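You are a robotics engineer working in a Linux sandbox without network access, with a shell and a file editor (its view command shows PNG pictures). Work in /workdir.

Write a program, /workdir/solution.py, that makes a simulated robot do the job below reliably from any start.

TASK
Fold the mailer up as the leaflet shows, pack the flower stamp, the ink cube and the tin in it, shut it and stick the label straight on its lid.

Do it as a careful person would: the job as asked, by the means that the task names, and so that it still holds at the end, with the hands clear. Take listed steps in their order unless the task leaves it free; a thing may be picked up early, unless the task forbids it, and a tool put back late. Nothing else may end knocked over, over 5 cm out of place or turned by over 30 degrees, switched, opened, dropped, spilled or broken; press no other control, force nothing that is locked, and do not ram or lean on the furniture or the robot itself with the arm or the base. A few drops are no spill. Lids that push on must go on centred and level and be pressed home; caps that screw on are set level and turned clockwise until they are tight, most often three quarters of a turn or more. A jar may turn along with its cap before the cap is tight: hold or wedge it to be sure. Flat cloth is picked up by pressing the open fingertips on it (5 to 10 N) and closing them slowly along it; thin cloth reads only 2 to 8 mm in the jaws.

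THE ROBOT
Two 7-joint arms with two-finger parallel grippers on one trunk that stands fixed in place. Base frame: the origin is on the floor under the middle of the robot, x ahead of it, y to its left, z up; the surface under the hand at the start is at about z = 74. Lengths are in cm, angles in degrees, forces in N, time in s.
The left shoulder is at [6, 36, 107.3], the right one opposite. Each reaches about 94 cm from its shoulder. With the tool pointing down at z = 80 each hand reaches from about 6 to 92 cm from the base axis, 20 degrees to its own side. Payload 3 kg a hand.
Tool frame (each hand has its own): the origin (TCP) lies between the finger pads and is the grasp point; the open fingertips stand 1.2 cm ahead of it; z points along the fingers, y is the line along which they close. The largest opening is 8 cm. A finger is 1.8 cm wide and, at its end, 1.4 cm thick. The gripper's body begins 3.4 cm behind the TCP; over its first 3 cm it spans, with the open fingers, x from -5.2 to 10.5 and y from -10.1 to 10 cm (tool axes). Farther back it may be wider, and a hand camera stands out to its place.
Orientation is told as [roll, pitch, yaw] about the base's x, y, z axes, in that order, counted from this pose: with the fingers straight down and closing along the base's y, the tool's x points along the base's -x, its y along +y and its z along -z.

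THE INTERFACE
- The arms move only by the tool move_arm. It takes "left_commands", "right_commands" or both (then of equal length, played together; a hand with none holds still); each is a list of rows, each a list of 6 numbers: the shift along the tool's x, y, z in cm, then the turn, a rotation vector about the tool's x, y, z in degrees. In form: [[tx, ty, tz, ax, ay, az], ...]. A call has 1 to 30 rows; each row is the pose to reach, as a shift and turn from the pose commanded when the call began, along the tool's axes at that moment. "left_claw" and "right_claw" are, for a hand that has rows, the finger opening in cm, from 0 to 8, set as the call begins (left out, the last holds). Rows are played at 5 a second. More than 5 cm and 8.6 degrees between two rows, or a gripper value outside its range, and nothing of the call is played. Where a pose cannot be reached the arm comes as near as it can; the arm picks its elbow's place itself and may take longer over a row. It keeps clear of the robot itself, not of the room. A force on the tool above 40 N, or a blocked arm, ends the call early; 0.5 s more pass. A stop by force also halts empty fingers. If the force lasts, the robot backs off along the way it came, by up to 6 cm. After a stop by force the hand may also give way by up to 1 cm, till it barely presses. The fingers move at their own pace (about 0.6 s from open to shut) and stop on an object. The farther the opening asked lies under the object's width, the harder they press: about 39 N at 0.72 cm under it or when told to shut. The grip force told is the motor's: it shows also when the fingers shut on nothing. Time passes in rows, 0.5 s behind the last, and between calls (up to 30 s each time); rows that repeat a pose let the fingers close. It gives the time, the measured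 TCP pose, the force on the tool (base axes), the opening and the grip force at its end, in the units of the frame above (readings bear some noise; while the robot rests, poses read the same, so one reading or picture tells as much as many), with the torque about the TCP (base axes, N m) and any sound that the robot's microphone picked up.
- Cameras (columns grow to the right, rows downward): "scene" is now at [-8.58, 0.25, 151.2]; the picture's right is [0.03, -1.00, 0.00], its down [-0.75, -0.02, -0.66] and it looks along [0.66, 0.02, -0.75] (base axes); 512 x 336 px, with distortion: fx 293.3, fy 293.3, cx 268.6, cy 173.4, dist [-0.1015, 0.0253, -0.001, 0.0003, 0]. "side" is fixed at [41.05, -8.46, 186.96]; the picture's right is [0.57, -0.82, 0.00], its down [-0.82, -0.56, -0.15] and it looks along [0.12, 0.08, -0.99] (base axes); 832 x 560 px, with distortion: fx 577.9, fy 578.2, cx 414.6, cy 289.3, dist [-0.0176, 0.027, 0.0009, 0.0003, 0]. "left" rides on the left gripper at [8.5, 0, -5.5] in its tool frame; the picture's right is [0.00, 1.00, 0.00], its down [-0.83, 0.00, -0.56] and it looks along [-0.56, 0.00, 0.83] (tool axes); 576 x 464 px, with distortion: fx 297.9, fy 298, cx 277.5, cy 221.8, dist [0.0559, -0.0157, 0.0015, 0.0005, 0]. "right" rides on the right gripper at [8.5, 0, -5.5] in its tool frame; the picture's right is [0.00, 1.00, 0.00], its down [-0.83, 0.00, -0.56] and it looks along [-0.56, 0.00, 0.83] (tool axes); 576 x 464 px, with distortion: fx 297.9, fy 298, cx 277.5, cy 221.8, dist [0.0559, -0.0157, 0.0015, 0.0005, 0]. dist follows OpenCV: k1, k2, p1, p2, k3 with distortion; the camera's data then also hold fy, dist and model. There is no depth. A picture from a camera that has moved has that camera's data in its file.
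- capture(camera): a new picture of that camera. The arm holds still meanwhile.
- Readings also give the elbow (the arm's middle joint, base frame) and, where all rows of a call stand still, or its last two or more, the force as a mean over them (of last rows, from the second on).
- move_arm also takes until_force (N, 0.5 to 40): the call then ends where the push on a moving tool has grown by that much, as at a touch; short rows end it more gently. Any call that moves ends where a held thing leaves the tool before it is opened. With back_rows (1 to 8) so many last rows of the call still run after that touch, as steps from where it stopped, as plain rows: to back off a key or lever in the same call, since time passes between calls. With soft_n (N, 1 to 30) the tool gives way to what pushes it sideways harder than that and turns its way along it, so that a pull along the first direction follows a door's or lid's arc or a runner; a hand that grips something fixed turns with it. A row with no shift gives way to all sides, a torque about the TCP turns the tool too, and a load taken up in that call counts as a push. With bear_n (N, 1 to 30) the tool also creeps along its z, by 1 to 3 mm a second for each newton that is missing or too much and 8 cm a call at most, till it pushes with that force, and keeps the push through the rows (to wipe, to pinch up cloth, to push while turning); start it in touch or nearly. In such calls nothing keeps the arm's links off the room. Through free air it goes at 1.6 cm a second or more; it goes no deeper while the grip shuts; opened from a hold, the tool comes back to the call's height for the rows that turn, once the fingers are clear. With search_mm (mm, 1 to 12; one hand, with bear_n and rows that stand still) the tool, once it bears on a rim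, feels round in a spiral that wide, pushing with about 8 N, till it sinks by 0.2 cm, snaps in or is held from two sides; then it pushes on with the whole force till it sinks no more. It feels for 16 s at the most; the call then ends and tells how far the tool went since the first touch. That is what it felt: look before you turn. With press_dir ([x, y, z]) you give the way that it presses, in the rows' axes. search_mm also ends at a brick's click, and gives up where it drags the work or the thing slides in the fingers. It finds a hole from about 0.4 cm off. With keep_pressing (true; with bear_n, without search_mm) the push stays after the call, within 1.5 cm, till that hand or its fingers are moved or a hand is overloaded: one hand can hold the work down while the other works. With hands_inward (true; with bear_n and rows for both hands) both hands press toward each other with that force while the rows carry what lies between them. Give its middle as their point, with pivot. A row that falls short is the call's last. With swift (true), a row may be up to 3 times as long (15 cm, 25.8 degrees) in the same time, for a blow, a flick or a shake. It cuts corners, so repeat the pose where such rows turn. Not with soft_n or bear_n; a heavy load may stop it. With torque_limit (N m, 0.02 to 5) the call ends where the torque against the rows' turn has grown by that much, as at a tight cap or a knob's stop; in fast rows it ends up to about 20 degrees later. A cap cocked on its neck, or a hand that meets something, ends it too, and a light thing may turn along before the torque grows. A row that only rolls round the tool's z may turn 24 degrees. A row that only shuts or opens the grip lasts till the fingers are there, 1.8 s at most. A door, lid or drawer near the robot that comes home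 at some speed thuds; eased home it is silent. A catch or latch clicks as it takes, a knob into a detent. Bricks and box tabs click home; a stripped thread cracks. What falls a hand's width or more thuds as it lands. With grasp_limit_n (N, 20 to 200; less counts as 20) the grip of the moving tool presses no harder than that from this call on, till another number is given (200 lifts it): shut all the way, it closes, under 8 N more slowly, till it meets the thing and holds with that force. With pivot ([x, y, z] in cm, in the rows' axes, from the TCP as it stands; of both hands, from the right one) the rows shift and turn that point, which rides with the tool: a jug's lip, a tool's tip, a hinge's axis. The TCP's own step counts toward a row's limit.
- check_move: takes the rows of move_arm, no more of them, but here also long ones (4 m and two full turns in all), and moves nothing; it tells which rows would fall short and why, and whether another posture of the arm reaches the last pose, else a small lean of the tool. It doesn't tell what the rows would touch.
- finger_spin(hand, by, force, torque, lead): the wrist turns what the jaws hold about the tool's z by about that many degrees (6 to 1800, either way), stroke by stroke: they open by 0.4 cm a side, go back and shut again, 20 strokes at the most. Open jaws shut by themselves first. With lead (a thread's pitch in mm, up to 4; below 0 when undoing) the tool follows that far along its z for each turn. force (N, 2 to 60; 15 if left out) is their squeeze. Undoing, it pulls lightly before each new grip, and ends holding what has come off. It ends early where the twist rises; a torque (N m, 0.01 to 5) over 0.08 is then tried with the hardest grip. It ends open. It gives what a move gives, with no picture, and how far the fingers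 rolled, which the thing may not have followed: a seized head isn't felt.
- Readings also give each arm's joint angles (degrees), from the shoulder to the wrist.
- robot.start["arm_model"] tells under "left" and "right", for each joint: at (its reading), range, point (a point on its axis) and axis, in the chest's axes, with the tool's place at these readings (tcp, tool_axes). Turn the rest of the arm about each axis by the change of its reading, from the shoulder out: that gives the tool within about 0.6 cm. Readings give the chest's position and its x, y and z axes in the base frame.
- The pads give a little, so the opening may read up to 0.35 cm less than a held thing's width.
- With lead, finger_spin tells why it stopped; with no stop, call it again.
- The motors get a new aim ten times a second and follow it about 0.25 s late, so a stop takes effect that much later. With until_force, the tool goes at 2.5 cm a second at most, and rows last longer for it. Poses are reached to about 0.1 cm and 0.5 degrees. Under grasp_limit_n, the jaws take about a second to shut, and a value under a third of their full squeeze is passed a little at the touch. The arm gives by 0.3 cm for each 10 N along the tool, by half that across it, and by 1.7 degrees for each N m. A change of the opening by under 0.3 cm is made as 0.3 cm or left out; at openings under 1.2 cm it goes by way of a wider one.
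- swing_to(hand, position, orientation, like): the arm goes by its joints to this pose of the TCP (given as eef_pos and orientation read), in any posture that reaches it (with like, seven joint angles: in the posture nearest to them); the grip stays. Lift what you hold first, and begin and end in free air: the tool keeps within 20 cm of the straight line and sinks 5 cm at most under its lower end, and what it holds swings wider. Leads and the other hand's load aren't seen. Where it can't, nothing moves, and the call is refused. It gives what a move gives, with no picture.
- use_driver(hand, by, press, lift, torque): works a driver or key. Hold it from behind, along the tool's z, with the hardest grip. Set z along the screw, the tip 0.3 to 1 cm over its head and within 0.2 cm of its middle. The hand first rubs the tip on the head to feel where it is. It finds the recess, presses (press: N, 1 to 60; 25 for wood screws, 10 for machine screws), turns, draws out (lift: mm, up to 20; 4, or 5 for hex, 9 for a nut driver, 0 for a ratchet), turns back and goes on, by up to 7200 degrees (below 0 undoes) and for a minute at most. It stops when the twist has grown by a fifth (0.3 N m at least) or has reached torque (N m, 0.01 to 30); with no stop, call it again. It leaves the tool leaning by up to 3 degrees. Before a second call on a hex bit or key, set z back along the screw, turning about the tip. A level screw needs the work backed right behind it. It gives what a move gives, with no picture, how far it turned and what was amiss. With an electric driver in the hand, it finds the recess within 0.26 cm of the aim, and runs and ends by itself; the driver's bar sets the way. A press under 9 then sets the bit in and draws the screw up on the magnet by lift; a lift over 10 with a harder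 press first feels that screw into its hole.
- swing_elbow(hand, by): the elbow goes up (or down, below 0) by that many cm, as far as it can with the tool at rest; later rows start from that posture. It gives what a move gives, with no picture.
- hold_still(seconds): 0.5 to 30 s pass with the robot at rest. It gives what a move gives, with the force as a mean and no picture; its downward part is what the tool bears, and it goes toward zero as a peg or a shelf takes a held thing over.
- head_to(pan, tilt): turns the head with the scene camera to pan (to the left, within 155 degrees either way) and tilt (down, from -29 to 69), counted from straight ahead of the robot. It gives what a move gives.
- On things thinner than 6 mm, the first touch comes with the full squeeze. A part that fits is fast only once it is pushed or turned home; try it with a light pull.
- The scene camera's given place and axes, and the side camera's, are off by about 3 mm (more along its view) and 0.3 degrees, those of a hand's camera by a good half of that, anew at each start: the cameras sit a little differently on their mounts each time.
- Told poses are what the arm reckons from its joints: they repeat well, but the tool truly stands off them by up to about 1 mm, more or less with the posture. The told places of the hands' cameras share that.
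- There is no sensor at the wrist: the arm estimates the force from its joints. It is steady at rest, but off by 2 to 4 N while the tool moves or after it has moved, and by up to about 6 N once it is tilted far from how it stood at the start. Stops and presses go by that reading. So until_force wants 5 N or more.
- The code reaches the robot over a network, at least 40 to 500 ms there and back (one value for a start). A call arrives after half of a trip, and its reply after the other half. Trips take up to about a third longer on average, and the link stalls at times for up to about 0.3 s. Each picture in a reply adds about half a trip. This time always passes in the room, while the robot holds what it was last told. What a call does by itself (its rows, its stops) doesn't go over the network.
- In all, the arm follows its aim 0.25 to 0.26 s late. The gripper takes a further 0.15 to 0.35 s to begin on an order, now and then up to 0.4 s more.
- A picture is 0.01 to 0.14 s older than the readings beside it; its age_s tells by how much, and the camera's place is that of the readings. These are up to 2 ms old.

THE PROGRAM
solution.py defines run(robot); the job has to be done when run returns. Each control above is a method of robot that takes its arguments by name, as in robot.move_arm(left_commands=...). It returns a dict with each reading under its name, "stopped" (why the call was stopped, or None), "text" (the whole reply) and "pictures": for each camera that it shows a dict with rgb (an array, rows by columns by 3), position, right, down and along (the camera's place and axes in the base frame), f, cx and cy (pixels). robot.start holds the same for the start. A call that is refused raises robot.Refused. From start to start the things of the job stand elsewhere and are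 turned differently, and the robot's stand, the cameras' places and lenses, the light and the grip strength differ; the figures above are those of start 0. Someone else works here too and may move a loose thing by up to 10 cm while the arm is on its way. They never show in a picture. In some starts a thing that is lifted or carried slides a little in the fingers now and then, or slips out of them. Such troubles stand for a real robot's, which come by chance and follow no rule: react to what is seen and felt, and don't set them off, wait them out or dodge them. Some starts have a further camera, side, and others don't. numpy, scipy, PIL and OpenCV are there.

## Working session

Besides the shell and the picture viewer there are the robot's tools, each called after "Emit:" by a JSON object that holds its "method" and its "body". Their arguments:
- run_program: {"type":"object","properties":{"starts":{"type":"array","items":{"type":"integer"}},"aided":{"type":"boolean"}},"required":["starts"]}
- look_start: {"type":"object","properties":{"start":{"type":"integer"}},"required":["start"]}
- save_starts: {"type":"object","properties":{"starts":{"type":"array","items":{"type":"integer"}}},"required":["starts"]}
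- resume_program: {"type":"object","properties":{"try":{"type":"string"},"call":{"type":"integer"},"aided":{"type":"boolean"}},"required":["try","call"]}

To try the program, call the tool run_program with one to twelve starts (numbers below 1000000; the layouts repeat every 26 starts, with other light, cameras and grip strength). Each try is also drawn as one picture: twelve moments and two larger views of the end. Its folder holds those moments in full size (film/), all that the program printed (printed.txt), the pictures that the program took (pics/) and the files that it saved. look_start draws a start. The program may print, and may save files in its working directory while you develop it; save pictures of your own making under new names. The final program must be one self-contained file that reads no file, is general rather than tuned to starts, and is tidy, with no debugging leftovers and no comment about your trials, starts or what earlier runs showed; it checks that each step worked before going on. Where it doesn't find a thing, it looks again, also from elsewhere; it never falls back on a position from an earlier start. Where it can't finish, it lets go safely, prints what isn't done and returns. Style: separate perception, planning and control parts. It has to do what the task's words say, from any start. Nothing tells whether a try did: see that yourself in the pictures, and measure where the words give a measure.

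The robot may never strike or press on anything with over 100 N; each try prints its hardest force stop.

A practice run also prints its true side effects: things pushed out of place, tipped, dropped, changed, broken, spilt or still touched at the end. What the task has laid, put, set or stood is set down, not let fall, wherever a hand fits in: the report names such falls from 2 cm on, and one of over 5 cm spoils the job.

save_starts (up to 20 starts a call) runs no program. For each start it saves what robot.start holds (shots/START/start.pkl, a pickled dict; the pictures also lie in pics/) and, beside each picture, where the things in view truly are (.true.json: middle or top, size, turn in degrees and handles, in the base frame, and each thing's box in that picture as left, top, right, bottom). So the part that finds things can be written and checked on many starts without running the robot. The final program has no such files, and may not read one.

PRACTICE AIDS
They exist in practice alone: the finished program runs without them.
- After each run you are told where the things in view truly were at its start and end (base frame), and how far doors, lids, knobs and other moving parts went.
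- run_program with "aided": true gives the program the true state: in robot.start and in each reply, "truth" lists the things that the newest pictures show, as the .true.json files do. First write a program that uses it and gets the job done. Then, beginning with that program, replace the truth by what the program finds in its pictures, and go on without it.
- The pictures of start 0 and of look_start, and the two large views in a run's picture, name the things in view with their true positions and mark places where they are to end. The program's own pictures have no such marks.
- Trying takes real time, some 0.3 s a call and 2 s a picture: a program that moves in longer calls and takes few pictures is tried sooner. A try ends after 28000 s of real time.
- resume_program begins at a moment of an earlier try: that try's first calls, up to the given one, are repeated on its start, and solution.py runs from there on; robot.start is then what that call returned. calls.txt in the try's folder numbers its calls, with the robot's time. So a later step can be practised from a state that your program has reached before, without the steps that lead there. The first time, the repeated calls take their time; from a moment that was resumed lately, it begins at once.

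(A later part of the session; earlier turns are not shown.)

```bash
cd /workdir && ls && cat build && cat L && wc -l src/* dev/* && cat src/a_geo.py src/b_blank.py
```

```text
L
build
dev
pics
runs
shots
solution.py
src
start0
tmp
#!/bin/bash
cd /workdir; cat src/a_geo.py src/b_blank.py src/c_ctrl.py src/d_truth.py src/e_job.py ${1:+src/$1} > solution.py
#!/bin/bash
# show log of the latest run
d=$(ls -d /workdir/runs/* | tail -${1:-1} | head -1); echo $d $(date +%T); cat $d/log.txt | cut -c1-${2:-200}
  107 src/a_geo.py
   64 src/b_blank.py
   84 src/c_ctrl.py
   29 src/d_truth.py
  189 src/e_job.py
   27 dev/cam.py
   90 dev/chk.py
   28 dev/e1.py
   16 dev/e2.py
   18 dev/e3.py
   27 dev/e4.py
   31 dev/e5.py
   15 dev/e6.py
   32 dev/help.py
   10 dev/layouts.py
  104 dev/lib0.py
   54 dev/mock.py
   32 dev/model.py
    8 dev/runmock.py
  965 total
import numpy as np
import cv2
from scipy.spatial.transform import Rotation
import pickle, traceback  #DEV
np.set_printoptions(precision=2, suppress=True, linewidth=200)  #DEV
_log = open('log.txt', 'w'); _print = print  #DEV
def print(*a): _print(*a, file=_log, flush=True)  #DEV


class Trouble(Exception):
    """A step could not be done."""


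# ---------------------------------------------------------------------------
# Geometry
# ---------------------------------------------------------------------------

X, Y, Z = np.eye(3)
TOOL_DOWN = np.diag([-1.0, 1.0, -1.0])
OUTWARD = {'left': 1.0, 'right': -1.0}      # along the base's y
OTHER = {'left': 'right', 'right': 'left'}


def vec(*v):
    return np.array(v, float)


def unit(v):
    return np.asarray(v, float) / np.linalg.norm(v)


def turn(axis, degrees):
    return Rotation.from_rotvec(unit(axis) * np.radians(degrees)).as_matrix()


def heading(v):
    return np.degrees(np.arctan2(v[1], v[0]))


def wrapped(degrees, middle=0.0, period=360.0):
    return (degrees - middle + period / 2) % period - period / 2 + middle


def steps(a, b, most):
    """Evenly spaced values after a, up to b."""
    return np.linspace(a, b, int(np.ceil(abs(b - a) / most)) + 1)[1:]


class Pose:
    def __init__(self, p=(0, 0, 0), R=None):
        self.p = np.array(p, float)
        self.R = np.eye(3) if R is None else R

    def __matmul__(self, other):
        if isinstance(other, Pose):
            return Pose(self.p + self.R @ other.p, self.R @ other.R)
        return np.asarray(other, float) @ self.R.T + self.p

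    def inverse(self):
        return Pose(-self.R.T @ self.p, self.R.T)

    def shifted(self, v):
        return Pose(self.p + v, self.R)

    def backed(self, distance):
        return self.shifted(-distance * self.R[:, 2])

    def turned(self, point, axis, degrees):
        G = turn(axis, degrees)
        return Pose(point + G @ (self.p - point), G @ self.R)

    @property
    def yaw(self):
        return heading(self.R[:, 0])


def flat_pose(x, y, z, yaw):
    return Pose((x, y, z), turn(Z, yaw))


def tool(point, camera, lean=(0, 0), at=(0, 0, 0)):
    """Tool pose with its fingers down and its camera toward `camera`, leant by `lean` (degrees
    toward x and y) and placed so that the tool's point `at` lies on `point`."""
    R = turn(Z, heading(camera) - 180) @ TOOL_DOWN
    R = Rotation.from_rotvec(np.radians([-lean[1], lean[0], 0])).as_matrix() @ R
    return Pose(np.asarray(point, float) - R @ np.asarray(at, float), R)


def lean_and_yaw(R, hand):
    """Splits a tool's turn into a lean (rotation vector) and a yaw within that wrist's range."""
    axis = np.cross(-Z, R[:, 2])
    size = np.linalg.norm(axis)
    lean = axis / max(size, 1e-9) * np.arctan2(size, -R[2, 2])
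    upright = Rotation.from_rotvec(-lean).as_matrix() @ R @ TOOL_DOWN
    return lean, wrapped(heading(upright[:, 0]), -90 * OUTWARD[hand])


def between(a, b, share, hand):
    (lean_a, yaw_a), (lean_b, yaw_b) = lean_and_yaw(a.R, hand), lean_and_yaw(b.R, hand)
    lean = Rotation.from_rotvec(lean_a + (lean_b - lean_a) * share).as_matrix()
    return Pose(a.p + (b.p - a.p) * share, lean @ turn(Z, yaw_a + (yaw_b - yaw_a) * share) @ TOOL_DOWN)


def rows_needed(a, b, hand, step, swing):
    (lean_a, yaw_a), (lean_b, yaw_b) = lean_and_yaw(a.R, hand), lean_and_yaw(b.R, hand)
    angle = 1.05 * np.hypot(np.degrees(np.linalg.norm(lean_b - lean_a)), yaw_b - yaw_a)
    return max(1, int(np.ceil(max(np.linalg.norm(b.p - a.p) / step, angle / swing) - 1e-6)))


# ---------------------------------------------------------------------------
# The blank. Its frame: origin under the middle of the base, x to the right, y toward the lid.
# ---------------------------------------------------------------------------

CARD = 0.15                 # thickness
DEPTH = 5.85                # from the middle to the front and back creases
WIDTH = 8.58                # from the middle to the side creases
HEIGHT = 6.2
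EAR_X, WING_X, LID_LENGTH = 8.35, 7.74, 11.46
FRONT_CREASE, BACK_CREASE = vec(0, -DEPTH, CARD / 2), vec(0, DEPTH, CARD / 2)


def make_panels():
    """name -> (parent, point on the crease, axis of folding, outline on the flat blank)"""
    def mirrored(outline):
        return [(-x, y) for x, y in outline[::-1]]

    def whole(half):
        return half + mirrored(half)

    panels = {
        'base': (None, None, None, whole([(WIDTH, -DEPTH), (WIDTH, DEPTH)])),
        'front': ('base', (0, -DEPTH), (-1, 0),
                  whole([(0.5, -11.1), (0.95, -11.55), (1.05, -11.97), (EAR_X, -11.97), (EAR_X, -DEPTH)])),
        'back': ('base', (0, DEPTH), (1, 0), whole([(EAR_X, DEPTH), (EAR_X, 12.05)])),
        'lid': ('back', (0, 12.05), (1, 0), whole([(WING_X, 12.05), (WING_X, 23.51)])),
        'tuck': ('lid', (0, 23.51), (1, 0),
                 whole([(7.38, 23.51), (7.38, 26.9), (7.1, 28.05), (6.3, 28.95), (5.1, 29.27)]))}
    ear = [(EAR_X, 5.97), (13.5, 5.97), (13.8, 6.3), (13.8, 10.2), (11.2, 11.7), (EAR_X, 11.9)]
    side = {
        'outer': ('base', WIDTH, [(WIDTH, -5.9), (14.8, -5.9), (14.8, 5.9), (WIDTH, 5.9)]),
        'top': ('outer', 14.8, [(14.8, -5.62), (15.27, -5.62), (15.27, 5.62), (14.8, 5.62)]),
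        'inner': ('top', 15.27, [(15.27, -5.62), (21.35, -5.28), (21.35, 5.28), (15.27, 5.62)]),
        'front ear': ('front', EAR_X, [(x, -y) for x, y in ear[::-1]]),
        'back ear': ('back', EAR_X, ear),
        'wing': ('lid', WING_X, [(WING_X, 12.2), (9.0, 12.55), (10.5, 13.45), (12.0, 15.0), (13.2, 17.15),
                                 (13.2, 21.1), (WING_X, 23.05)])}
    for hand, sign in (('right', 1), ('left', -1)):
        for name, (parent, x, outline) in side.items():
            panels[f'{hand} {name}'] = (f'{hand} {parent}' if parent in side else parent, (sign * x, 0), (0, -sign),
                                        outline if sign > 0 else mirrored(outline))
    return panels


PANELS = make_panels()


def panel_poses(angles):
    poses = {'base': Pose()}
    for name, (parent, point, axis, _) in PANELS.items():
        if parent:
            poses[name] = poses[parent] @ Pose().turned(vec(*point, CARD / 2), vec(*axis, 0), angles.get(name, 0.0))
    return poses


def panel_outlines(angles):
    return {name: pose @ [(x, y, CARD / 2) for x, y in PANELS[name][3]] for name, pose in panel_poses(angles).items()}


def on_panel(angles, name, x, y, inside=0.0):
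    """Where a point of the flat blank, `inside` over a panel's middle plane, is with these folds."""
    return panel_poses(angles)[name] @ vec(x, y, CARD / 2 + inside)
```

```bash
cd /workdir && cat src/c_ctrl.py src/d_truth.py src/e_job.py
```

```text
# ---------------------------------------------------------------------------
# Control
# ---------------------------------------------------------------------------

TIP = 1.2                   # from the TCP to the fingertips
FINGER = 0.9                # half a finger's width


class Arms:
    """Both arms, moved through poses given in the base frame."""

    def __init__(self, robot):
        self.robot = robot
        self.reading = robot.start
        self.aim = {hand: self.pose(hand) for hand in OUTWARD}

    def pose(self, hand):
        R = Rotation.from_euler('xyz', self.reading[f'{hand}_orientation'], degrees=True).as_matrix()
        return Pose(self.reading[f'{hand}_eef_pos'], R @ TOOL_DOWN)

    def opening(self, hand):
        return self.reading[f'{hand}_gripper_width']

    def force(self, hand):
        return np.array(self.reading[f'{hand}_wrist_force'])

    def move(self, ways, claws=None, step=4.5, swing=8.0, **options):
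        """Plays hand -> list of poses, the n-th poses of both hands reached together.
        Returns whether it ended at a touch that was asked for."""
        count = max(len(way) for way in ways.values())
        rows, now = [], dict(self.aim)
        for k in range(count):
            goal = {hand: way[min(k, len(way) - 1)] for hand, way in ways.items()}
            n = max(rows_needed(now[hand], goal[hand], hand, step, swing) for hand in goal)
            rows += [{hand: between(now[hand], goal[hand], (i + 1) / n, hand) for hand in goal} for i in range(n)]
            now.update(goal)
        for first in range(0, len(rows), 30):
            if self._play(rows[first:first + 30], claws or {}, options):
                return True
        return False

    def _play(self, rows, claws, options):
        call = dict(options)
        for hand in rows[0]:
            shifts = [self.aim[hand].inverse() @ row[hand] for row in rows]
            call[f'{hand}_commands'] = [[*map(float, s.p), *map(float, Rotation.from_matrix(s.R).as_rotvec(degrees=True))]
                                        for s in shifts]
            if hand in claws:
                call[f'{hand}_claw'] = float(claws[hand])
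        self.reading = self.robot.move_arm(**call)
        text, stopped = self.reading['text'], self.reading['stopped']
        extra = [l for l in text.split('\n') if not l.startswith(('t:', 'left_', 'right_', 'chest', 'head pan', 'left joints allow', 'right joints allow', 'stops so far', 'hardest press')) and 'as was asked' not in l]  #DEV
        if extra: print('   >>', self.reading['t'], [e[:170] for e in extra])  #DEV
        short = 'out of reach' in text
        for hand in rows[0]:
            self.aim[hand] = self.pose(hand) if stopped or short or 'bear_n' in options else rows[-1][hand]
        if short or (stopped and 'as was asked' not in text):
            raise Trouble('a move was cut short')
        return bool(stopped)

    def go(self, hand, *poses, claw=None, **options):
        return self.move({hand: list(poses)}, None if claw is None else {hand: claw}, **options)

    def shift(self, hand, v, **options):
        return self.go(hand, self.aim[hand].shifted(v), **options)

    def grip(self, hand, opening, **options):
        self.go(hand, self.aim[hand], claw=opening, **options)

    def wait(self, seconds):
        self.reading = self.robot.hold_still(seconds=seconds)

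    def touch_down(self, hand, most):
        if not self.shift(hand, -most * Z, step=0.25, until_force=6):
            raise Trouble(f'the {hand} hand felt nothing under it')
        return self.pose(hand)

    def press_down(self, hand, force):
        """Lowers the fingertips onto what lies just under them and leaves them pressing."""
        self.touch_down(hand, 2.0)
        down = [float(v) for v in self.aim[hand].R.T @ -Z]
        self.go(hand, *[self.aim[hand]] * 3, bear_n=force, keep_pressing=True, press_dir=down)


NAMES = {'front wall': 'front', 'back wall': 'back', 'lid': 'lid', 'tuck flap': 'tuck'}
for _h in ('left', 'right'):
    for _a, _b in (('outer wall', 'outer'), ('wall top', 'top'), ('inner wall', 'inner'), ('front ear', 'front ear'), ('back ear', 'back ear'), ('lid wing', 'wing')): NAMES[f'{_h} {_a}'] = f'{_h} {_b}'
def things(r):
    t = r.get('truth') or []
    if isinstance(t, dict): t = t['things']
    return {x['name']: x for x in t}
def short(n): return {'front': 'F', 'back': 'B'}.get(n) or (n if ' ' not in n else n[0].upper() + ''.join(w[0] for w in n.split()[1:]))
class Dev:
    seen = {}
    def mock(self): return hasattr(self.arms.robot, 'worst')
    def true_box(self):
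        m = self.arms.robot.T['mailer'] if self.mock() else things(self.arms.reading)['mailer']
        return flat_pose(*m['centre'][:2], 74, m['yaw'])
    def true_angles(self):
        for n, t in things(self.arms.reading).items():
            if n[7:] in NAMES: self.seen[NAMES[n[7:]]] = t['now']
        return self.seen
    def trace(self, tag, hand=None):
        if self.mock(): self.arms.robot.tag = tag; return
        r = self.arms.reading; T = things(r); m = T.get('mailer'); self.true_angles()
        print(f"{r['t']:.0f} {tag}:", m and f"({m['centre'][0]},{m['centre'][1]},{m['centre'][2] - 74:.1f} {m['yaw']:.0f} {m['tilt']})", ' '.join(f"{short(v)}={T['mailer ' + k]['now']:.0f}" for k, v in NAMES.items() if 'mailer ' + k in T and abs(T['mailer ' + k]['now']) > 1.5),
              *([] if hand is None else [f"F={self.box.R.T @ self.arms.force(hand)} w={self.arms.opening(hand)}"]))
    def snap(self, cam, name):
        if self.mock(): return
        r = self.arms.robot.capture(camera=cam)
        pickle.dump(dict(pic=r['pictures'][cam], truth=r.get('truth'), box=(self.box.p, self.box.R), angles=dict(self.seen), read={k: v for k, v in self.arms.reading.items() if k not in ('pictures', 'truth', 'arm_model')}), open(name + '.pkl', 'wb'))


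# ---------------------------------------------------------------------------
# Planning: the steps of the job, in the blank's frame
# ---------------------------------------------------------------------------

SIDE = {'left': -1.0, 'right': 1.0}         # along the blank's x, as it lies for the work
CREASE_TIME = 6.0                           # a fold sets while it is held


class Job(Dev):
    def __init__(self, robot):
        self.arms = Arms(robot)
        self.box = None
        self.angles = {}

    def go(self, hand, *poses, **options):
        return self.arms.go(hand, *[self.box @ pose for pose in poses], **options)

    def both(self, ways, claws=None, **options):
        return self.arms.move({hand: [self.box @ pose for pose in way] for hand, way in ways.items()}, claws, **options)

    def here(self, hand):
        return self.box.inverse() @ self.arms.aim[hand]

    def aside(self, hand, like):
        """A pose in free air on the hand's own side of the blank, turned as `like` is."""
        return Pose(self.box.R.T @ vec(-3, 27 * OUTWARD[hand], 22), like.R)

    def look(self):
        if self.mock(): return
        self.box = self.true_box(); self.angles.update(self.true_angles())

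    def lift_front(self):
        """Lifts the front wall off the table by its edge while the other hand holds the base down."""
        arms = self.arms
        worker = 'right' if self.box.R[1, 1] > -0.05 else 'left'
        holder = OTHER[worker]
        outward = self.box.R.T @ (OUTWARD[holder] * Y)
        x = -2.6 * np.sign(outward[0]) if abs(outward[0]) > 0.6 else -2.6 * np.sign(self.box.R[0, 0])
        hold = tool((x, 3.4, 1.3), Y, (13 * outward[0], 30), at=(FINGER, 0, TIP))

        def on_edge(angle, radius, lean=0.0, up_finger=0.0):
            a = np.radians(angle)
            return tool((x, -DEPTH - radius * np.cos(a), floor + radius * np.sin(a)), -Y, (0, -lean),
                        at=(-FINGER, 0, TIP - up_finger))

        floor = 1.0
        start = on_edge(0, 6.8)
        self.trace('to front')  #DEV
        self.both({worker: [self.aside(worker, start)], holder: [self.aside(holder, hold)]}, {worker: 0, holder: 0})
        self.go(holder, hold.shifted(12 * Z), hold)
        arms.press_down(holder, 15)
        self.go(worker, start.shifted(vec(0, -2, 13)), start)
        floor = (self.box.inverse() @ arms.touch_down(worker, 1.8)).p[2] - TIP + 0.03
        self.trace('edge')  #DEV
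        self.go(worker, on_edge(0, 6.7), on_edge(0, 5.85), step=0.3)
        self.go(worker, *[on_edge(a, 5.85) for a in steps(0, 34, 4)])
        self.trace('first lift', worker)  #DEV
        self.go(worker, on_edge(27, 7.2), on_edge(1, 6.8), step=1.5)
        self.trace('let go')  #DEV
        self.go(worker, *[on_edge(*v) for v in ((8, 5.9, 0, 0.7), (14, 5.9, 0, 0.7), (20, 5.9, 7, 0.7), (26, 5.95, 14, 0.7),
                                                (32, 6.0, 21, 0.7), (38, 6.05, 28, 0.8), (46, 6.1, 30, 1.2))],
                *[on_edge(a, 4.5, 30) for a in steps(52, 122, 9)], step=1.0)
        arms.wait(3)
        self.trace('front over', worker)  #DEV
        self.go(worker, *[on_edge(a, 4.5, 30) for a in (100, 80, 60, 45)], on_edge(45, 8, 30),
                start.shifted(vec(0, -3, 14)), self.aside(worker, start), step=3)
        self.go(holder, hold.shifted(12 * Z), self.aside(holder, hold))
        self.trace('front up')  #DEV
        self.angles['front'] = 68

    def front_grip(self, hand, angle=90.0, x=5.0, lean=0.0):
        """The pose that pinches the front wall, which stands at that angle."""
        s = SIDE[hand]
        upright = tool((s * x, -DEPTH, HEIGHT - 1.2), s * X, (s * lean, 0))
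        return upright.turned(FRONT_CREASE, X, 90 - angle)

    def take_front(self, hand, grip):
        self.go(hand, grip.backed(7).shifted(5 * Z), grip.backed(5), claw=5)
        self.go(hand, grip, step=2)
        self.arms.grip(hand, 0)

    def place_blank(self, goal):
        grip = self.front_grip('left', self.angles['front'], 4.0)
        self.trace('to pinch')  #DEV
        self.go('left', self.aside('left', grip))
        self.take_front('left', grip)
        self.trace('pinched', 'left')  #DEV
        a, b = self.box, goal
        swing = wrapped(b.yaw - a.yaw)
        frames = [flat_pose(*(a.p + (b.p - a.p) * u), a.yaw + swing * u) for u in steps(0, 1, 0.1)]
        self.arms.go('left', *[frame @ grip.shifted(0.3 * Z) for frame in frames], goal @ grip, step=2.5, swing=6)
        self.box = goal
        self.trace('placed')  #DEV
        return grip

    def crease_back(self, grip):
        """Carries the base up and over the back wall, which the other hand holds down."""
        arms, front = self.arms, self.angles['front']
        press = tool((5.5, 11.2, 1.2), Y, (10, 30), at=(FINGER, 0, TIP))
        self.go('right', self.aside('right', press), press.shifted(14 * Z), press, claw=0)
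        arms.press_down('right', 12)
        self.trace('pressed')  #DEV

        def carried(base, wall):
            return grip.turned(FRONT_CREASE, X, front - wall).turned(BACK_CREASE, X, -base)

        way = [carried(a, max(front - 0.75 * a, 12)) for a in steps(0, 104, 7)]
        self.go('left', *way[:7], step=2.5)
        self.trace('half', 'left')  #DEV
        self.go('left', *way[7:], step=2.5)
        arms.wait(4)
        self.trace('over', 'left')  #DEV
        self.snap('scene', 'over')  #DEV
        self.go('left', *way[-2:-4:-1], step=2.5)
        self.go('right', press.shifted(vec(2, 2, 2)), press.shifted(vec(22, 3, 14)), self.aside('right', press))
        self.trace('unpressed')  #DEV
        self.go('left', *way[-4::-1], grip, step=2.5)
        self.trace('down')  #DEV
        self.go('left', carried(0, 108), swing=5)
        arms.wait(2)
        self.trace('F108')  #DEV
        self.go('left', carried(0, 75), swing=6)
        arms.grip('left', 6)
        self.trace('open')  #DEV
        self.go('left', carried(0, 75).backed(6), carried(0, 75).backed(6).shifted(vec(-8, 0, 6)))
        self.trace('free')  #DEV

    def hold_flap(self, hand):
        """Holds the blank by the flat side flap on the hand's side."""
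        s = SIDE[hand]
        hold = tool((s * 18.0, 0, 1.3), s * X, (s * 22, 0), at=(FINGER, 0, TIP))
        self.go(hand, hold.shifted(12 * Z), hold, claw=8)
        self.arms.press_down(hand, 22)
        return hold

    def deep_front(self):
        def push(angle):
            point = on_panel({'front': angle}, 'front', 2.6, -DEPTH - 4.4, -CARD / 2)
            return tool(point, -Y, (0, -np.interp(angle, [100, 148], [25, 5])), at=(-FINGER, 0, TIP))

        first = self.angles['front'] - 25
        self.trace('to deep front')  #DEV
        self.go('right', self.aside('right', push(first)), push(first).shifted(vec(6, -4, 12)), push(first).shifted(-3 * Y), claw=0)
        self.go('right', *[push(a) for a in steps(first, 143, 9)], step=1.5)
        self.arms.wait(CREASE_TIME)
        self.trace('deep front', 'right')  #DEV
        self.go('right', *[push(a) for a in steps(143, 70, 12)], push(70).shifted(vec(0, -2, 9)), self.aside('right', push(70)), step=2.5)
        self.trace('front done')  #DEV

    def deep_back(self):
        def push(angle):
            point = on_panel({'back': angle}, 'back', 3.0, DEPTH + 5.3, -CARD / 2)
            return tool(point, Y, (0, np.interp(angle, [100, 148], [36, 5])), at=(-FINGER, 0, TIP))

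        behind = push(88).shifted(6 * Y)
        self.trace('to deep back')  #DEV
        self.go('right', self.aside('right', behind), behind.shifted(vec(24, 0, 10)), behind.shifted(vec(14, 1, 2)), behind, claw=0)
        self.trace('behind', 'right')  #DEV
        self.snap('scene', 'behind')  #DEV
        self.go('right', push(88), step=1.2)
        self.trace('B88', 'right')  #DEV
        self.go('right', *[push(a) for a in steps(88, 120, 8)], step=1.2)
        self.trace('B120', 'right')  #DEV
        self.go('right', *[push(a) for a in steps(120, 144, 8)], step=1.2)
        self.arms.wait(CREASE_TIME)
        self.trace('deep back', 'right')  #DEV
        self.snap('scene', 'deep')  #DEV
        self.go('right', *[push(a) for a in steps(144, 88, 10)], push(88).shifted(3 * Y), step=1.5)
        self.trace('back done')  #DEV
        self.go('right', push(88).shifted(vec(14, 3, 3)), push(88).shifted(vec(24, 2, 10)), self.aside('right', behind))
        self.trace('away')  #DEV


def run(robot):
    job = Job(robot)
    try:
        job.box = job.true_box()
        job.lift_front()
        job.look()
        grip = job.place_blank(flat_pose(46, job.box.p[1] * 0.6, 74, -90))
        job.crease_back(grip)
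        job.look()
        job.hold_flap('left')
        job.deep_front()
        job.deep_back()
    except Exception:
        print(traceback.format_exc()[-500:], [job.arms.reading[k + '_joint angles'] for k in ('left', 'right')])
```

```bash
cd /workdir && cat dev/chk.py dev/mock.py dev/runmock.py dev/layouts.py dev/cam.py
```

```text
"""offline checker: hand / arm geometry against the mailer"""
import itertools, pickle, os
import numpy as np, cv2
from scipy.spatial.transform import Rotation as Rot
from scipy.spatial import cKDTree
def _boxpts(x, y, z, d=0.4):
    g = [np.linspace(a, b, max(2, int(abs(b - a) / d) + 2)) for a, b in (x, y, z)]
    P = np.array(np.meshgrid(*g, indexing='ij')).reshape(3, -1).T
    on = np.zeros(len(P), bool)
    for k, (a, b) in enumerate((x, y, z)): on |= (P[:, k] == a) | (P[:, k] == b)
    return P[on]
def hand_parts(w):
    F = []
    for s in (1, -1):
        p = _boxpts((-.9, .9), (0, 1), (-3.4, 1.2), 0.2); p[:, 1] *= np.interp(p[:, 2], [-3.4, -2.2, -0.3, 1.2], [2.6, 2.6, 1.5, 1.4]); p[:, 0] *= np.interp(p[:, 2], [-3.4, -0.3, 1.2], [1.17, 1.0, 1.0]); p[:, 1] = s * (p[:, 1] + w / 2); F.append(p)
    B = _boxpts((-1, 1), (-10.1, 10.1), (-10.5, -3.4), 0.2); B[:, 0] *= np.interp(abs(B[:, 1]), [0, 3, 10.1], [3.15, 3.1, 2.1]) * np.interp(B[:, 2], [-7, -3.4], [1, 0.7])
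    C = _boxpts((-1.1, 1.1), (-1.8, 1.8), (-1.1, 1.1)) @ Rot.from_euler('y', -34, degrees=True).as_matrix().T + [9.3, 0, -6.7]
    C = np.vstack([C, np.linspace([3, 0, -9.6], [8.5, 0, -7.3], 10)])
    a = np.linspace(0, 6.28, 40); FL = np.array([[4.5 * np.cos(t), 4.5 * np.sin(t), z] for t in a for z in np.arange(-26, -10.5, 0.7)])
    return dict(finger=np.vstack(F), body=B[::3], block=_boxpts((-5.2, -3), (-2.2, 2.2), (-7.9, -3.8)), cam=C, flange=FL, plug=_boxpts((-1, 1), (-10, -4), (-12.6, -10.5)))
_HP = {}
def hand_world(p, R, w):
    if w not in _HP: _HP[w] = hand_parts(w)
    return {k: v @ R.T + p for k, v in _HP[w].items()}
def poly_dist(P, poly):
    o = poly[0]; n = np.cross(poly[1] - o, poly[-1] - o); n /= np.linalg.norm(n); u = (poly[1] - o) / np.linalg.norm(poly[1] - o); v = np.cross(n, u)
    q = np.column_stack([(P - o) @ u, (P - o) @ v]); h = (P - o) @ n; V = np.column_stack([(poly - o) @ u, (poly - o) @ v])
    d = np.full(len(P), 1e9); inside = np.zeros(len(P), bool)
    for a, b in zip(V, np.roll(V, -1, 0)):
        t = np.clip((q - a) @ (b - a) / ((b - a) @ (b - a)), 0, 1); d = np.minimum(d, np.linalg.norm(q - a - t[:, None] * (b - a), axis=1))
        with np.errstate(all='ignore'): inside ^= ((a[1] > q[:, 1]) != (b[1] > q[:, 1])) & (q[:, 0] < (b[0] - a[0]) * (q[:, 1] - a[1]) / (b[1] - a[1]) + a[0])
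    d[inside] = 0
    return np.hypot(d, h).min() - 0.075
class Kin:
    def __init__(s, m):
        s.at = np.array(m['at']); s.rng = np.array(m['range']); s.pt = np.array(m['point']) + [0, 0, 107.3]; s.ax = np.array(m['axis']); s.ax /= np.linalg.norm(s.ax, axis=1)[:, None]
        s.side = -np.sign(s.pt[0][1]) * np.sign(s.ax[5][1]); s.tcp = np.array(m['tcp']) + [0, 0, 107.3]; s.R = np.array(m['tool_axes']).T
    def fk(s, q):
        R = np.eye(3); t = np.zeros(3); pts = []; axs = []
        for p, a, d in zip(s.pt, s.ax, np.radians(q - s.at)):
            pts.append(R @ p + t); axs.append(R @ a)
            K = np.array([[0, -a[2], a[1]], [a[2], 0, -a[0]], [-a[1], a[0], 0]]); r = np.eye(3) + np.sin(d) * K + (1 - np.cos(d)) * K @ K
            t = R @ (p - r @ p) + t; R = R @ r
        return R @ s.tcp + t, R @ s.R, np.array(pts), np.array(axs)
    def ik(s, p, R, q, it=60):
        q = np.array(q, float); mid = np.array([0, 0, 0, 110, 0, 70, -45.]); wt = np.array([.3, .3, 1, .3, .5, .5, .05])
        for i in range(it):
            p0, R0_, pts, axs = s.fk(q)
            e = np.r_[p - p0, 30 * Rot.from_matrix(R @ R0_.T).as_rotvec()]
            J = np.vstack([np.cross(axs, p0 - pts).T, 30 * axs.T]); Ji = J.T @ np.linalg.inv(J @ J.T + 2 * np.eye(6))
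            n = np.linalg.norm(e); dq = Ji @ (e * min(1, 8 / (n + 1e-9)))
            if i < it - 8: dq += (np.eye(7) - Ji @ J) @ (np.radians(mid - q) * wt * 0.3)
            q = np.clip(q + np.degrees(dq), s.rng[:, 0], s.rng[:, 1])
        return q, n
    def spheres(s, q):
        p, R, pts, axs = s.fk(q); top = p - R[:, 2] * 20.7
        seg = [(pts[1], pts[2], 7), (pts[2], pts[3], 7), (pts[3], pts[4], 6.5), (pts[4], top, 5.5), (pts[4], pts[4] + axs[5] * s.side * 8, 5), (pts[4] + axs[5] * s.side * 8, pts[4] + axs[5] * s.side * 8 + (pts[3] - pts[4]) * 0.4, 3.5)]
        return np.vstack([np.column_stack([np.linspace(a, b, 12), np.full(12, r)]) for a, b, r in seg])
_S = pickle.load(open('/workdir/shots/4/start.pkl', 'rb'))
KIN = {h: Kin(_S['arm_model'][h]) for h in ('left', 'right')}
MA = np.array([[0, 1., 0], [-1, 0, 0], [0, 0, 1]])
def report(tag, hands, polys, centres=((40, 0), (56, -8)), lim=1.0, Q={}):
    """hands: {side: (p, R, w)} in the mailer frame"""
    out = []; H = {h: hand_world(*v) for h, v in hands.items()}
    for h, parts in H.items():
        for k, P in parts.items():
            if P[:, 2].min() < lim: out.append(f'{h[0]}.{k}|table {P[:, 2].min():.2f}')
            for n, poly in polys.items():
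                d = poly_dist(P, poly)
                if d < lim and not (k == 'finger' and d > 0.4): out.append(f'{h[0]}.{k}|{n} {d:.2f}')
    A = {h: np.vstack(list(p.values())) for h, p in H.items()}
    if len(A) == 2: out.append(f"hands {cKDTree(A['left']).query(A['right'])[0].min():.1f}")
    for c in centres:
        c = np.array([*c, 74.]); S = {}; txt = []
        for h, (p, R, w) in hands.items():
            key = (h, tuple(c)); q, e = KIN[h].ik(c + MA @ p, MA @ R, Q.get(key, KIN[h].at)); 
            if e < 0.3: Q[key] = q
            m = np.minimum(q - KIN[h].rng[:, 0], KIN[h].rng[:, 1] - q)
            if e > 0.3 or m.min() < 8: txt.append(f'{h[0]}:err{e:.1f} j{m.argmin() + 1}={q[m.argmin()]:.0f}')
            sp = KIN[h].spheres(q); sp[:, :3] = (sp[:, :3] - c) @ MA; S[h] = sp
            for n in ('lid', 'tuck', 'Lw', 'Rw'):
                if n in polys:
                    d = min(poly_dist(x[None, :3], polys[n]) - x[3] for x in sp[24:])
                    if d < 2: txt.append(f'{h[0]}arm|{n} {d:.1f}')
        if len(S) == 2:
            d = (np.linalg.norm(S['left'][:, None, :3] - S['right'][None, :, :3], axis=2) - S['left'][:, None, 3] - S['right'][None, :, 3]).min()
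            for a, b in (('left', 'right'), ('right', 'left')): d = min(d, (cKDTree(A[a]).query(S[b][:, :3])[0] - S[b][:, 3]).min())
            txt.append(f'arms {d:.1f}')
        out.append('[' + ' '.join(txt) + ']')
    print(tag, ' '.join(out))
"""kinematic stand-in for the robot: reach, arm against arm, hands against the room"""
import sys, os, numpy as np
sys.path.insert(0, '/workdir/dev')
from layouts import layout
from chk import Kin, hand_world, _S, cKDTree, Rot, poly_dist
import pickle
D = np.diag([-1., 1, -1])
def boxdist(P, t, top):
    a = np.radians(t['yaw']); q = (P[:, :2] - t['centre'][:2]) @ np.array([[np.cos(a), -np.sin(a)], [np.sin(a), np.cos(a)]])
    d = np.column_stack([np.abs(q) - np.array(t['size'][:2]) / 2, P[:, 2] - top])
    return np.linalg.norm(np.maximum(d, 0), axis=1) + np.minimum(d.max(1), 0)
class Mock:
    class Refused(Exception): pass
    def __init__(s, n):
        s.start = pickle.load(open(f'/workdir/shots/{n}/start.pkl', 'rb')); s.T = layout(n); s.t = 0; s.tag = ''; s.worst = {}; s.panels = None
        s.K = {h: Kin(s.start['arm_model'][h]) for h in ('left', 'right')}; s.q = {h: s.K[h].at.copy() for h in s.K}
        s.P = {h: (np.array(s.start[h + '_eef_pos']), Rot.from_euler('xyz', s.start[h + '_orientation'], degrees=True).as_matrix() @ D) for h in s.K}
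        s.w = {h: 8.0 for h in s.K}; s.cache = {}
    def note(s, what, v):
        k = (s.tag, what); s.worst[k] = min(s.worst.get(k, 1e9), v)
    def read(s, **kw):
        r = dict(t=round(s.t, 1), text='t:', stopped=None, pictures={}); r.update(kw)
        for h, (p, R) in s.P.items():
            r.update({h + '_eef_pos': p.tolist(), h + '_orientation': Rot.from_matrix(R @ D).as_euler('xyz', degrees=True).tolist(), h + '_gripper_width': max(s.w[h], 0.16), h + '_wrist_force': [0, 0, 0], h + '_torque': [0, 0, 0], h + '_finger_force': 25, h + '_joint angles': s.q[h].tolist()})
        return r
    def check(s, moved):
        for h in s.K:
            if h in moved or h not in s.cache:
                s.q[h], e = s.K[h].ik(*s.P[h], s.q[h], it=14)
                s.note(h[0] + '.reach', -e + 3 if e > 0.3 else 9); m = np.minimum(s.q[h] - s.K[h].rng[:, 0], s.K[h].rng[:, 1] - s.q[h]); s.note(f'{h[0]}.j{m.argmin() + 1}', m.min() / 2)
                parts = hand_world(*s.P[h], round(s.w[h] * 2) / 2); A = np.vstack([v[::3] for v in parts.values()]); S = s.K[h].spheres(s.q[h]); s.cache[h] = (A, S, cKDTree(A))
                B = np.vstack([v for k, v in parts.items() if k != 'finger']); s.note(h[0] + '.table', B[:, 2].min() - 74 + 1); s.note(h[0] + '.tip', (parts['finger'][:, 2].min() - 74) * 10 + 3)
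                for n, top in (('label feeder', 81.6), ('project board', 76.7)):
                    if n in s.T: s.note(h[0] + '.' + n.split()[1], min(boxdist(A, s.T[n], top).min(), (boxdist(S[:, :3], s.T[n], top) - S[:, 3]).min()))
        (A, S, TA), (B, U, TB) = s.cache['left'], s.cache['right']
        s.note('arms', min((np.linalg.norm(S[:, None, :3] - U[None, :, :3], axis=2) - S[:, None, 3] - U[None, :, 3]).min(), (TA.query(U[:, :3])[0] - U[:, 3]).min(), (TB.query(S[:, :3])[0] - S[:, 3]).min()))
        s.note('hands', TA.query(B, distance_upper_bound=4)[0].min() + 1)
    def move_arm(s, until_force=None, **kw):
        rows = {h: kw[h + '_commands'] for h in s.K if h + '_commands' in kw}; P0 = dict(s.P)
        for h in rows: s.w[h] = kw.get(h + '_claw', s.w[h])
        for k in range(len(next(iter(rows.values())))):
            for h in rows:
                r = np.array(rows[h][k]); p, R = P0[h]; new = (p + R @ r[:3], R @ Rot.from_rotvec(r[3:], degrees=True).as_matrix())
                assert np.linalg.norm(new[0] - s.P[h][0]) <= 5 and np.degrees(Rot.from_matrix(new[1].T @ s.P[h][1]).magnitude()) <= 8.6, (s.tag, 'row too long')
                s.P[h] = new; low = hand_world(*new, round(s.w[h] * 2) / 2)['finger'][:, 2].min()
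                if until_force and low < 74.05:
                    s.P[h] = (new[0] + [0, 0, 74.05 - low], new[1]); s.check(rows); s.t += 1
                    return s.read(stopped='touch', text='t: as was asked')
            s.t += 0.2; s.check(rows)
        s.t += 0.7
        return s.read(stopped='touch', text='t: as was asked') if until_force else s.read()
    def hold_still(s, seconds): s.t += seconds + 0.2; return s.read()
    def summary(s, lim=2.0):
        return '; '.join(f'{t}:{w} {v:.1f}' for (t, w), v in s.worst.items() if v < lim)
import sys, os; sys.path.insert(0, '/workdir/dev'); os.chdir('/workdir/tmp')
from mock import Mock
from multiprocessing import Pool
def one(n):
    g = {}; exec(open('/workdir/solution.py').read().replace("open('log.txt', 'w')", "__import__('sys').stdout"), g)
    m = Mock(n); g['run'](m); return f"{n} ({m.T['mailer']['yaw']:.0f}) t={m.t:.0f} " + m.summary(float(os.environ.get('LIM', 2)))
if __name__ == '__main__':
    for r in Pool(2).imap(one, [int(a) for a in sys.argv[1:]] or range(26)): print(r)
import json,glob,numpy as np,pickle
def layout(s):
    T={}
    for f in glob.glob(f'/workdir/shots/{s}/pics/*.true.json'):
        for t in json.load(open(f))['things']: T[t['name']]=t
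    if 'label feeder' not in T and 'label' in T:
        l=T['label']; a=np.radians(l['yaw']+90); T['label feeder']=dict(centre=[l['centre'][0]+4.25*np.cos(a),l['centre'][1]+4.25*np.sin(a),77.75],yaw=l['yaw'],size=[12,11.8,7.5])
    if 'project board' not in T and 'ink cube' in T and 'tin' in T:
        T['project board']=dict(centre=[*T['ink cube']['centre'][:2],74.45],yaw=T['tin']['yaw'],size=[10,25,0.9])
    return T
import numpy as np, cv2
class Cam:
    def __init__(s, pic):
        s.rgb = pic['rgb']; s.p = np.array(pic['position'], float)
        M = np.column_stack([pic['right'], pic['down'], pic['along']]).astype(float)
        U, _, Vt = np.linalg.svd(M); s.R = U @ Vt
        s.K = np.array([[pic['f'], 0, pic['cx']], [0, pic.get('fy', pic['f']), pic['cy']], [0, 0, 1.0]])
        s.d = np.array(pic.get('dist', np.zeros(5)), float)
    def project(s, P):
        P = np.asarray(P, float); q = (P - s.p) @ s.R
        z = np.maximum(q[..., 2], 1e-3); x = q[..., 0] / z; y = q[..., 1] / z
        r2 = x * x + y * y; k1, k2, p1, p2, k3 = s.d
        g = 1 + r2 * (k1 + r2 * (k2 + r2 * k3))
        u = x * g + 2 * p1 * x * y + p2 * (r2 + 2 * x * x); v = y * g + p1 * (r2 + 2 * y * y) + 2 * p2 * x * y
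        uv = np.stack([s.K[0, 0] * u + s.K[0, 2], s.K[1, 1] * v + s.K[1, 2]], -1)
        uv[(r2 > 2.2) | (q[..., 2] < 0.1)] = -1e4
        return uv
    def rays(s, uv):
        n = cv2.undistortPoints(np.asarray(uv, float).reshape(-1, 1, 2), s.K, s.d).reshape(-1, 2)
        return np.column_stack([n, np.ones(len(n))]) @ s.R.T
    def on_z(s, uv, z):
        d = s.rays(uv); return s.p + d * ((z - s.p[2]) / d[:, 2])[:, None]
    def ortho(s, origin, ex, ey, xr, yr, res):
        xs = np.arange(xr[0], xr[1], res); ys = np.arange(yr[1], yr[0], -res)
        P = np.asarray(origin, float) + xs[None, :, None] * np.asarray(ex, float) + ys[:, None, None] * np.asarray(ey, float)
        uv = s.project(P).astype(np.float32)
        return cv2.remap(s.rgb, uv[..., 0], uv[..., 1], cv2.INTER_CUBIC)
```

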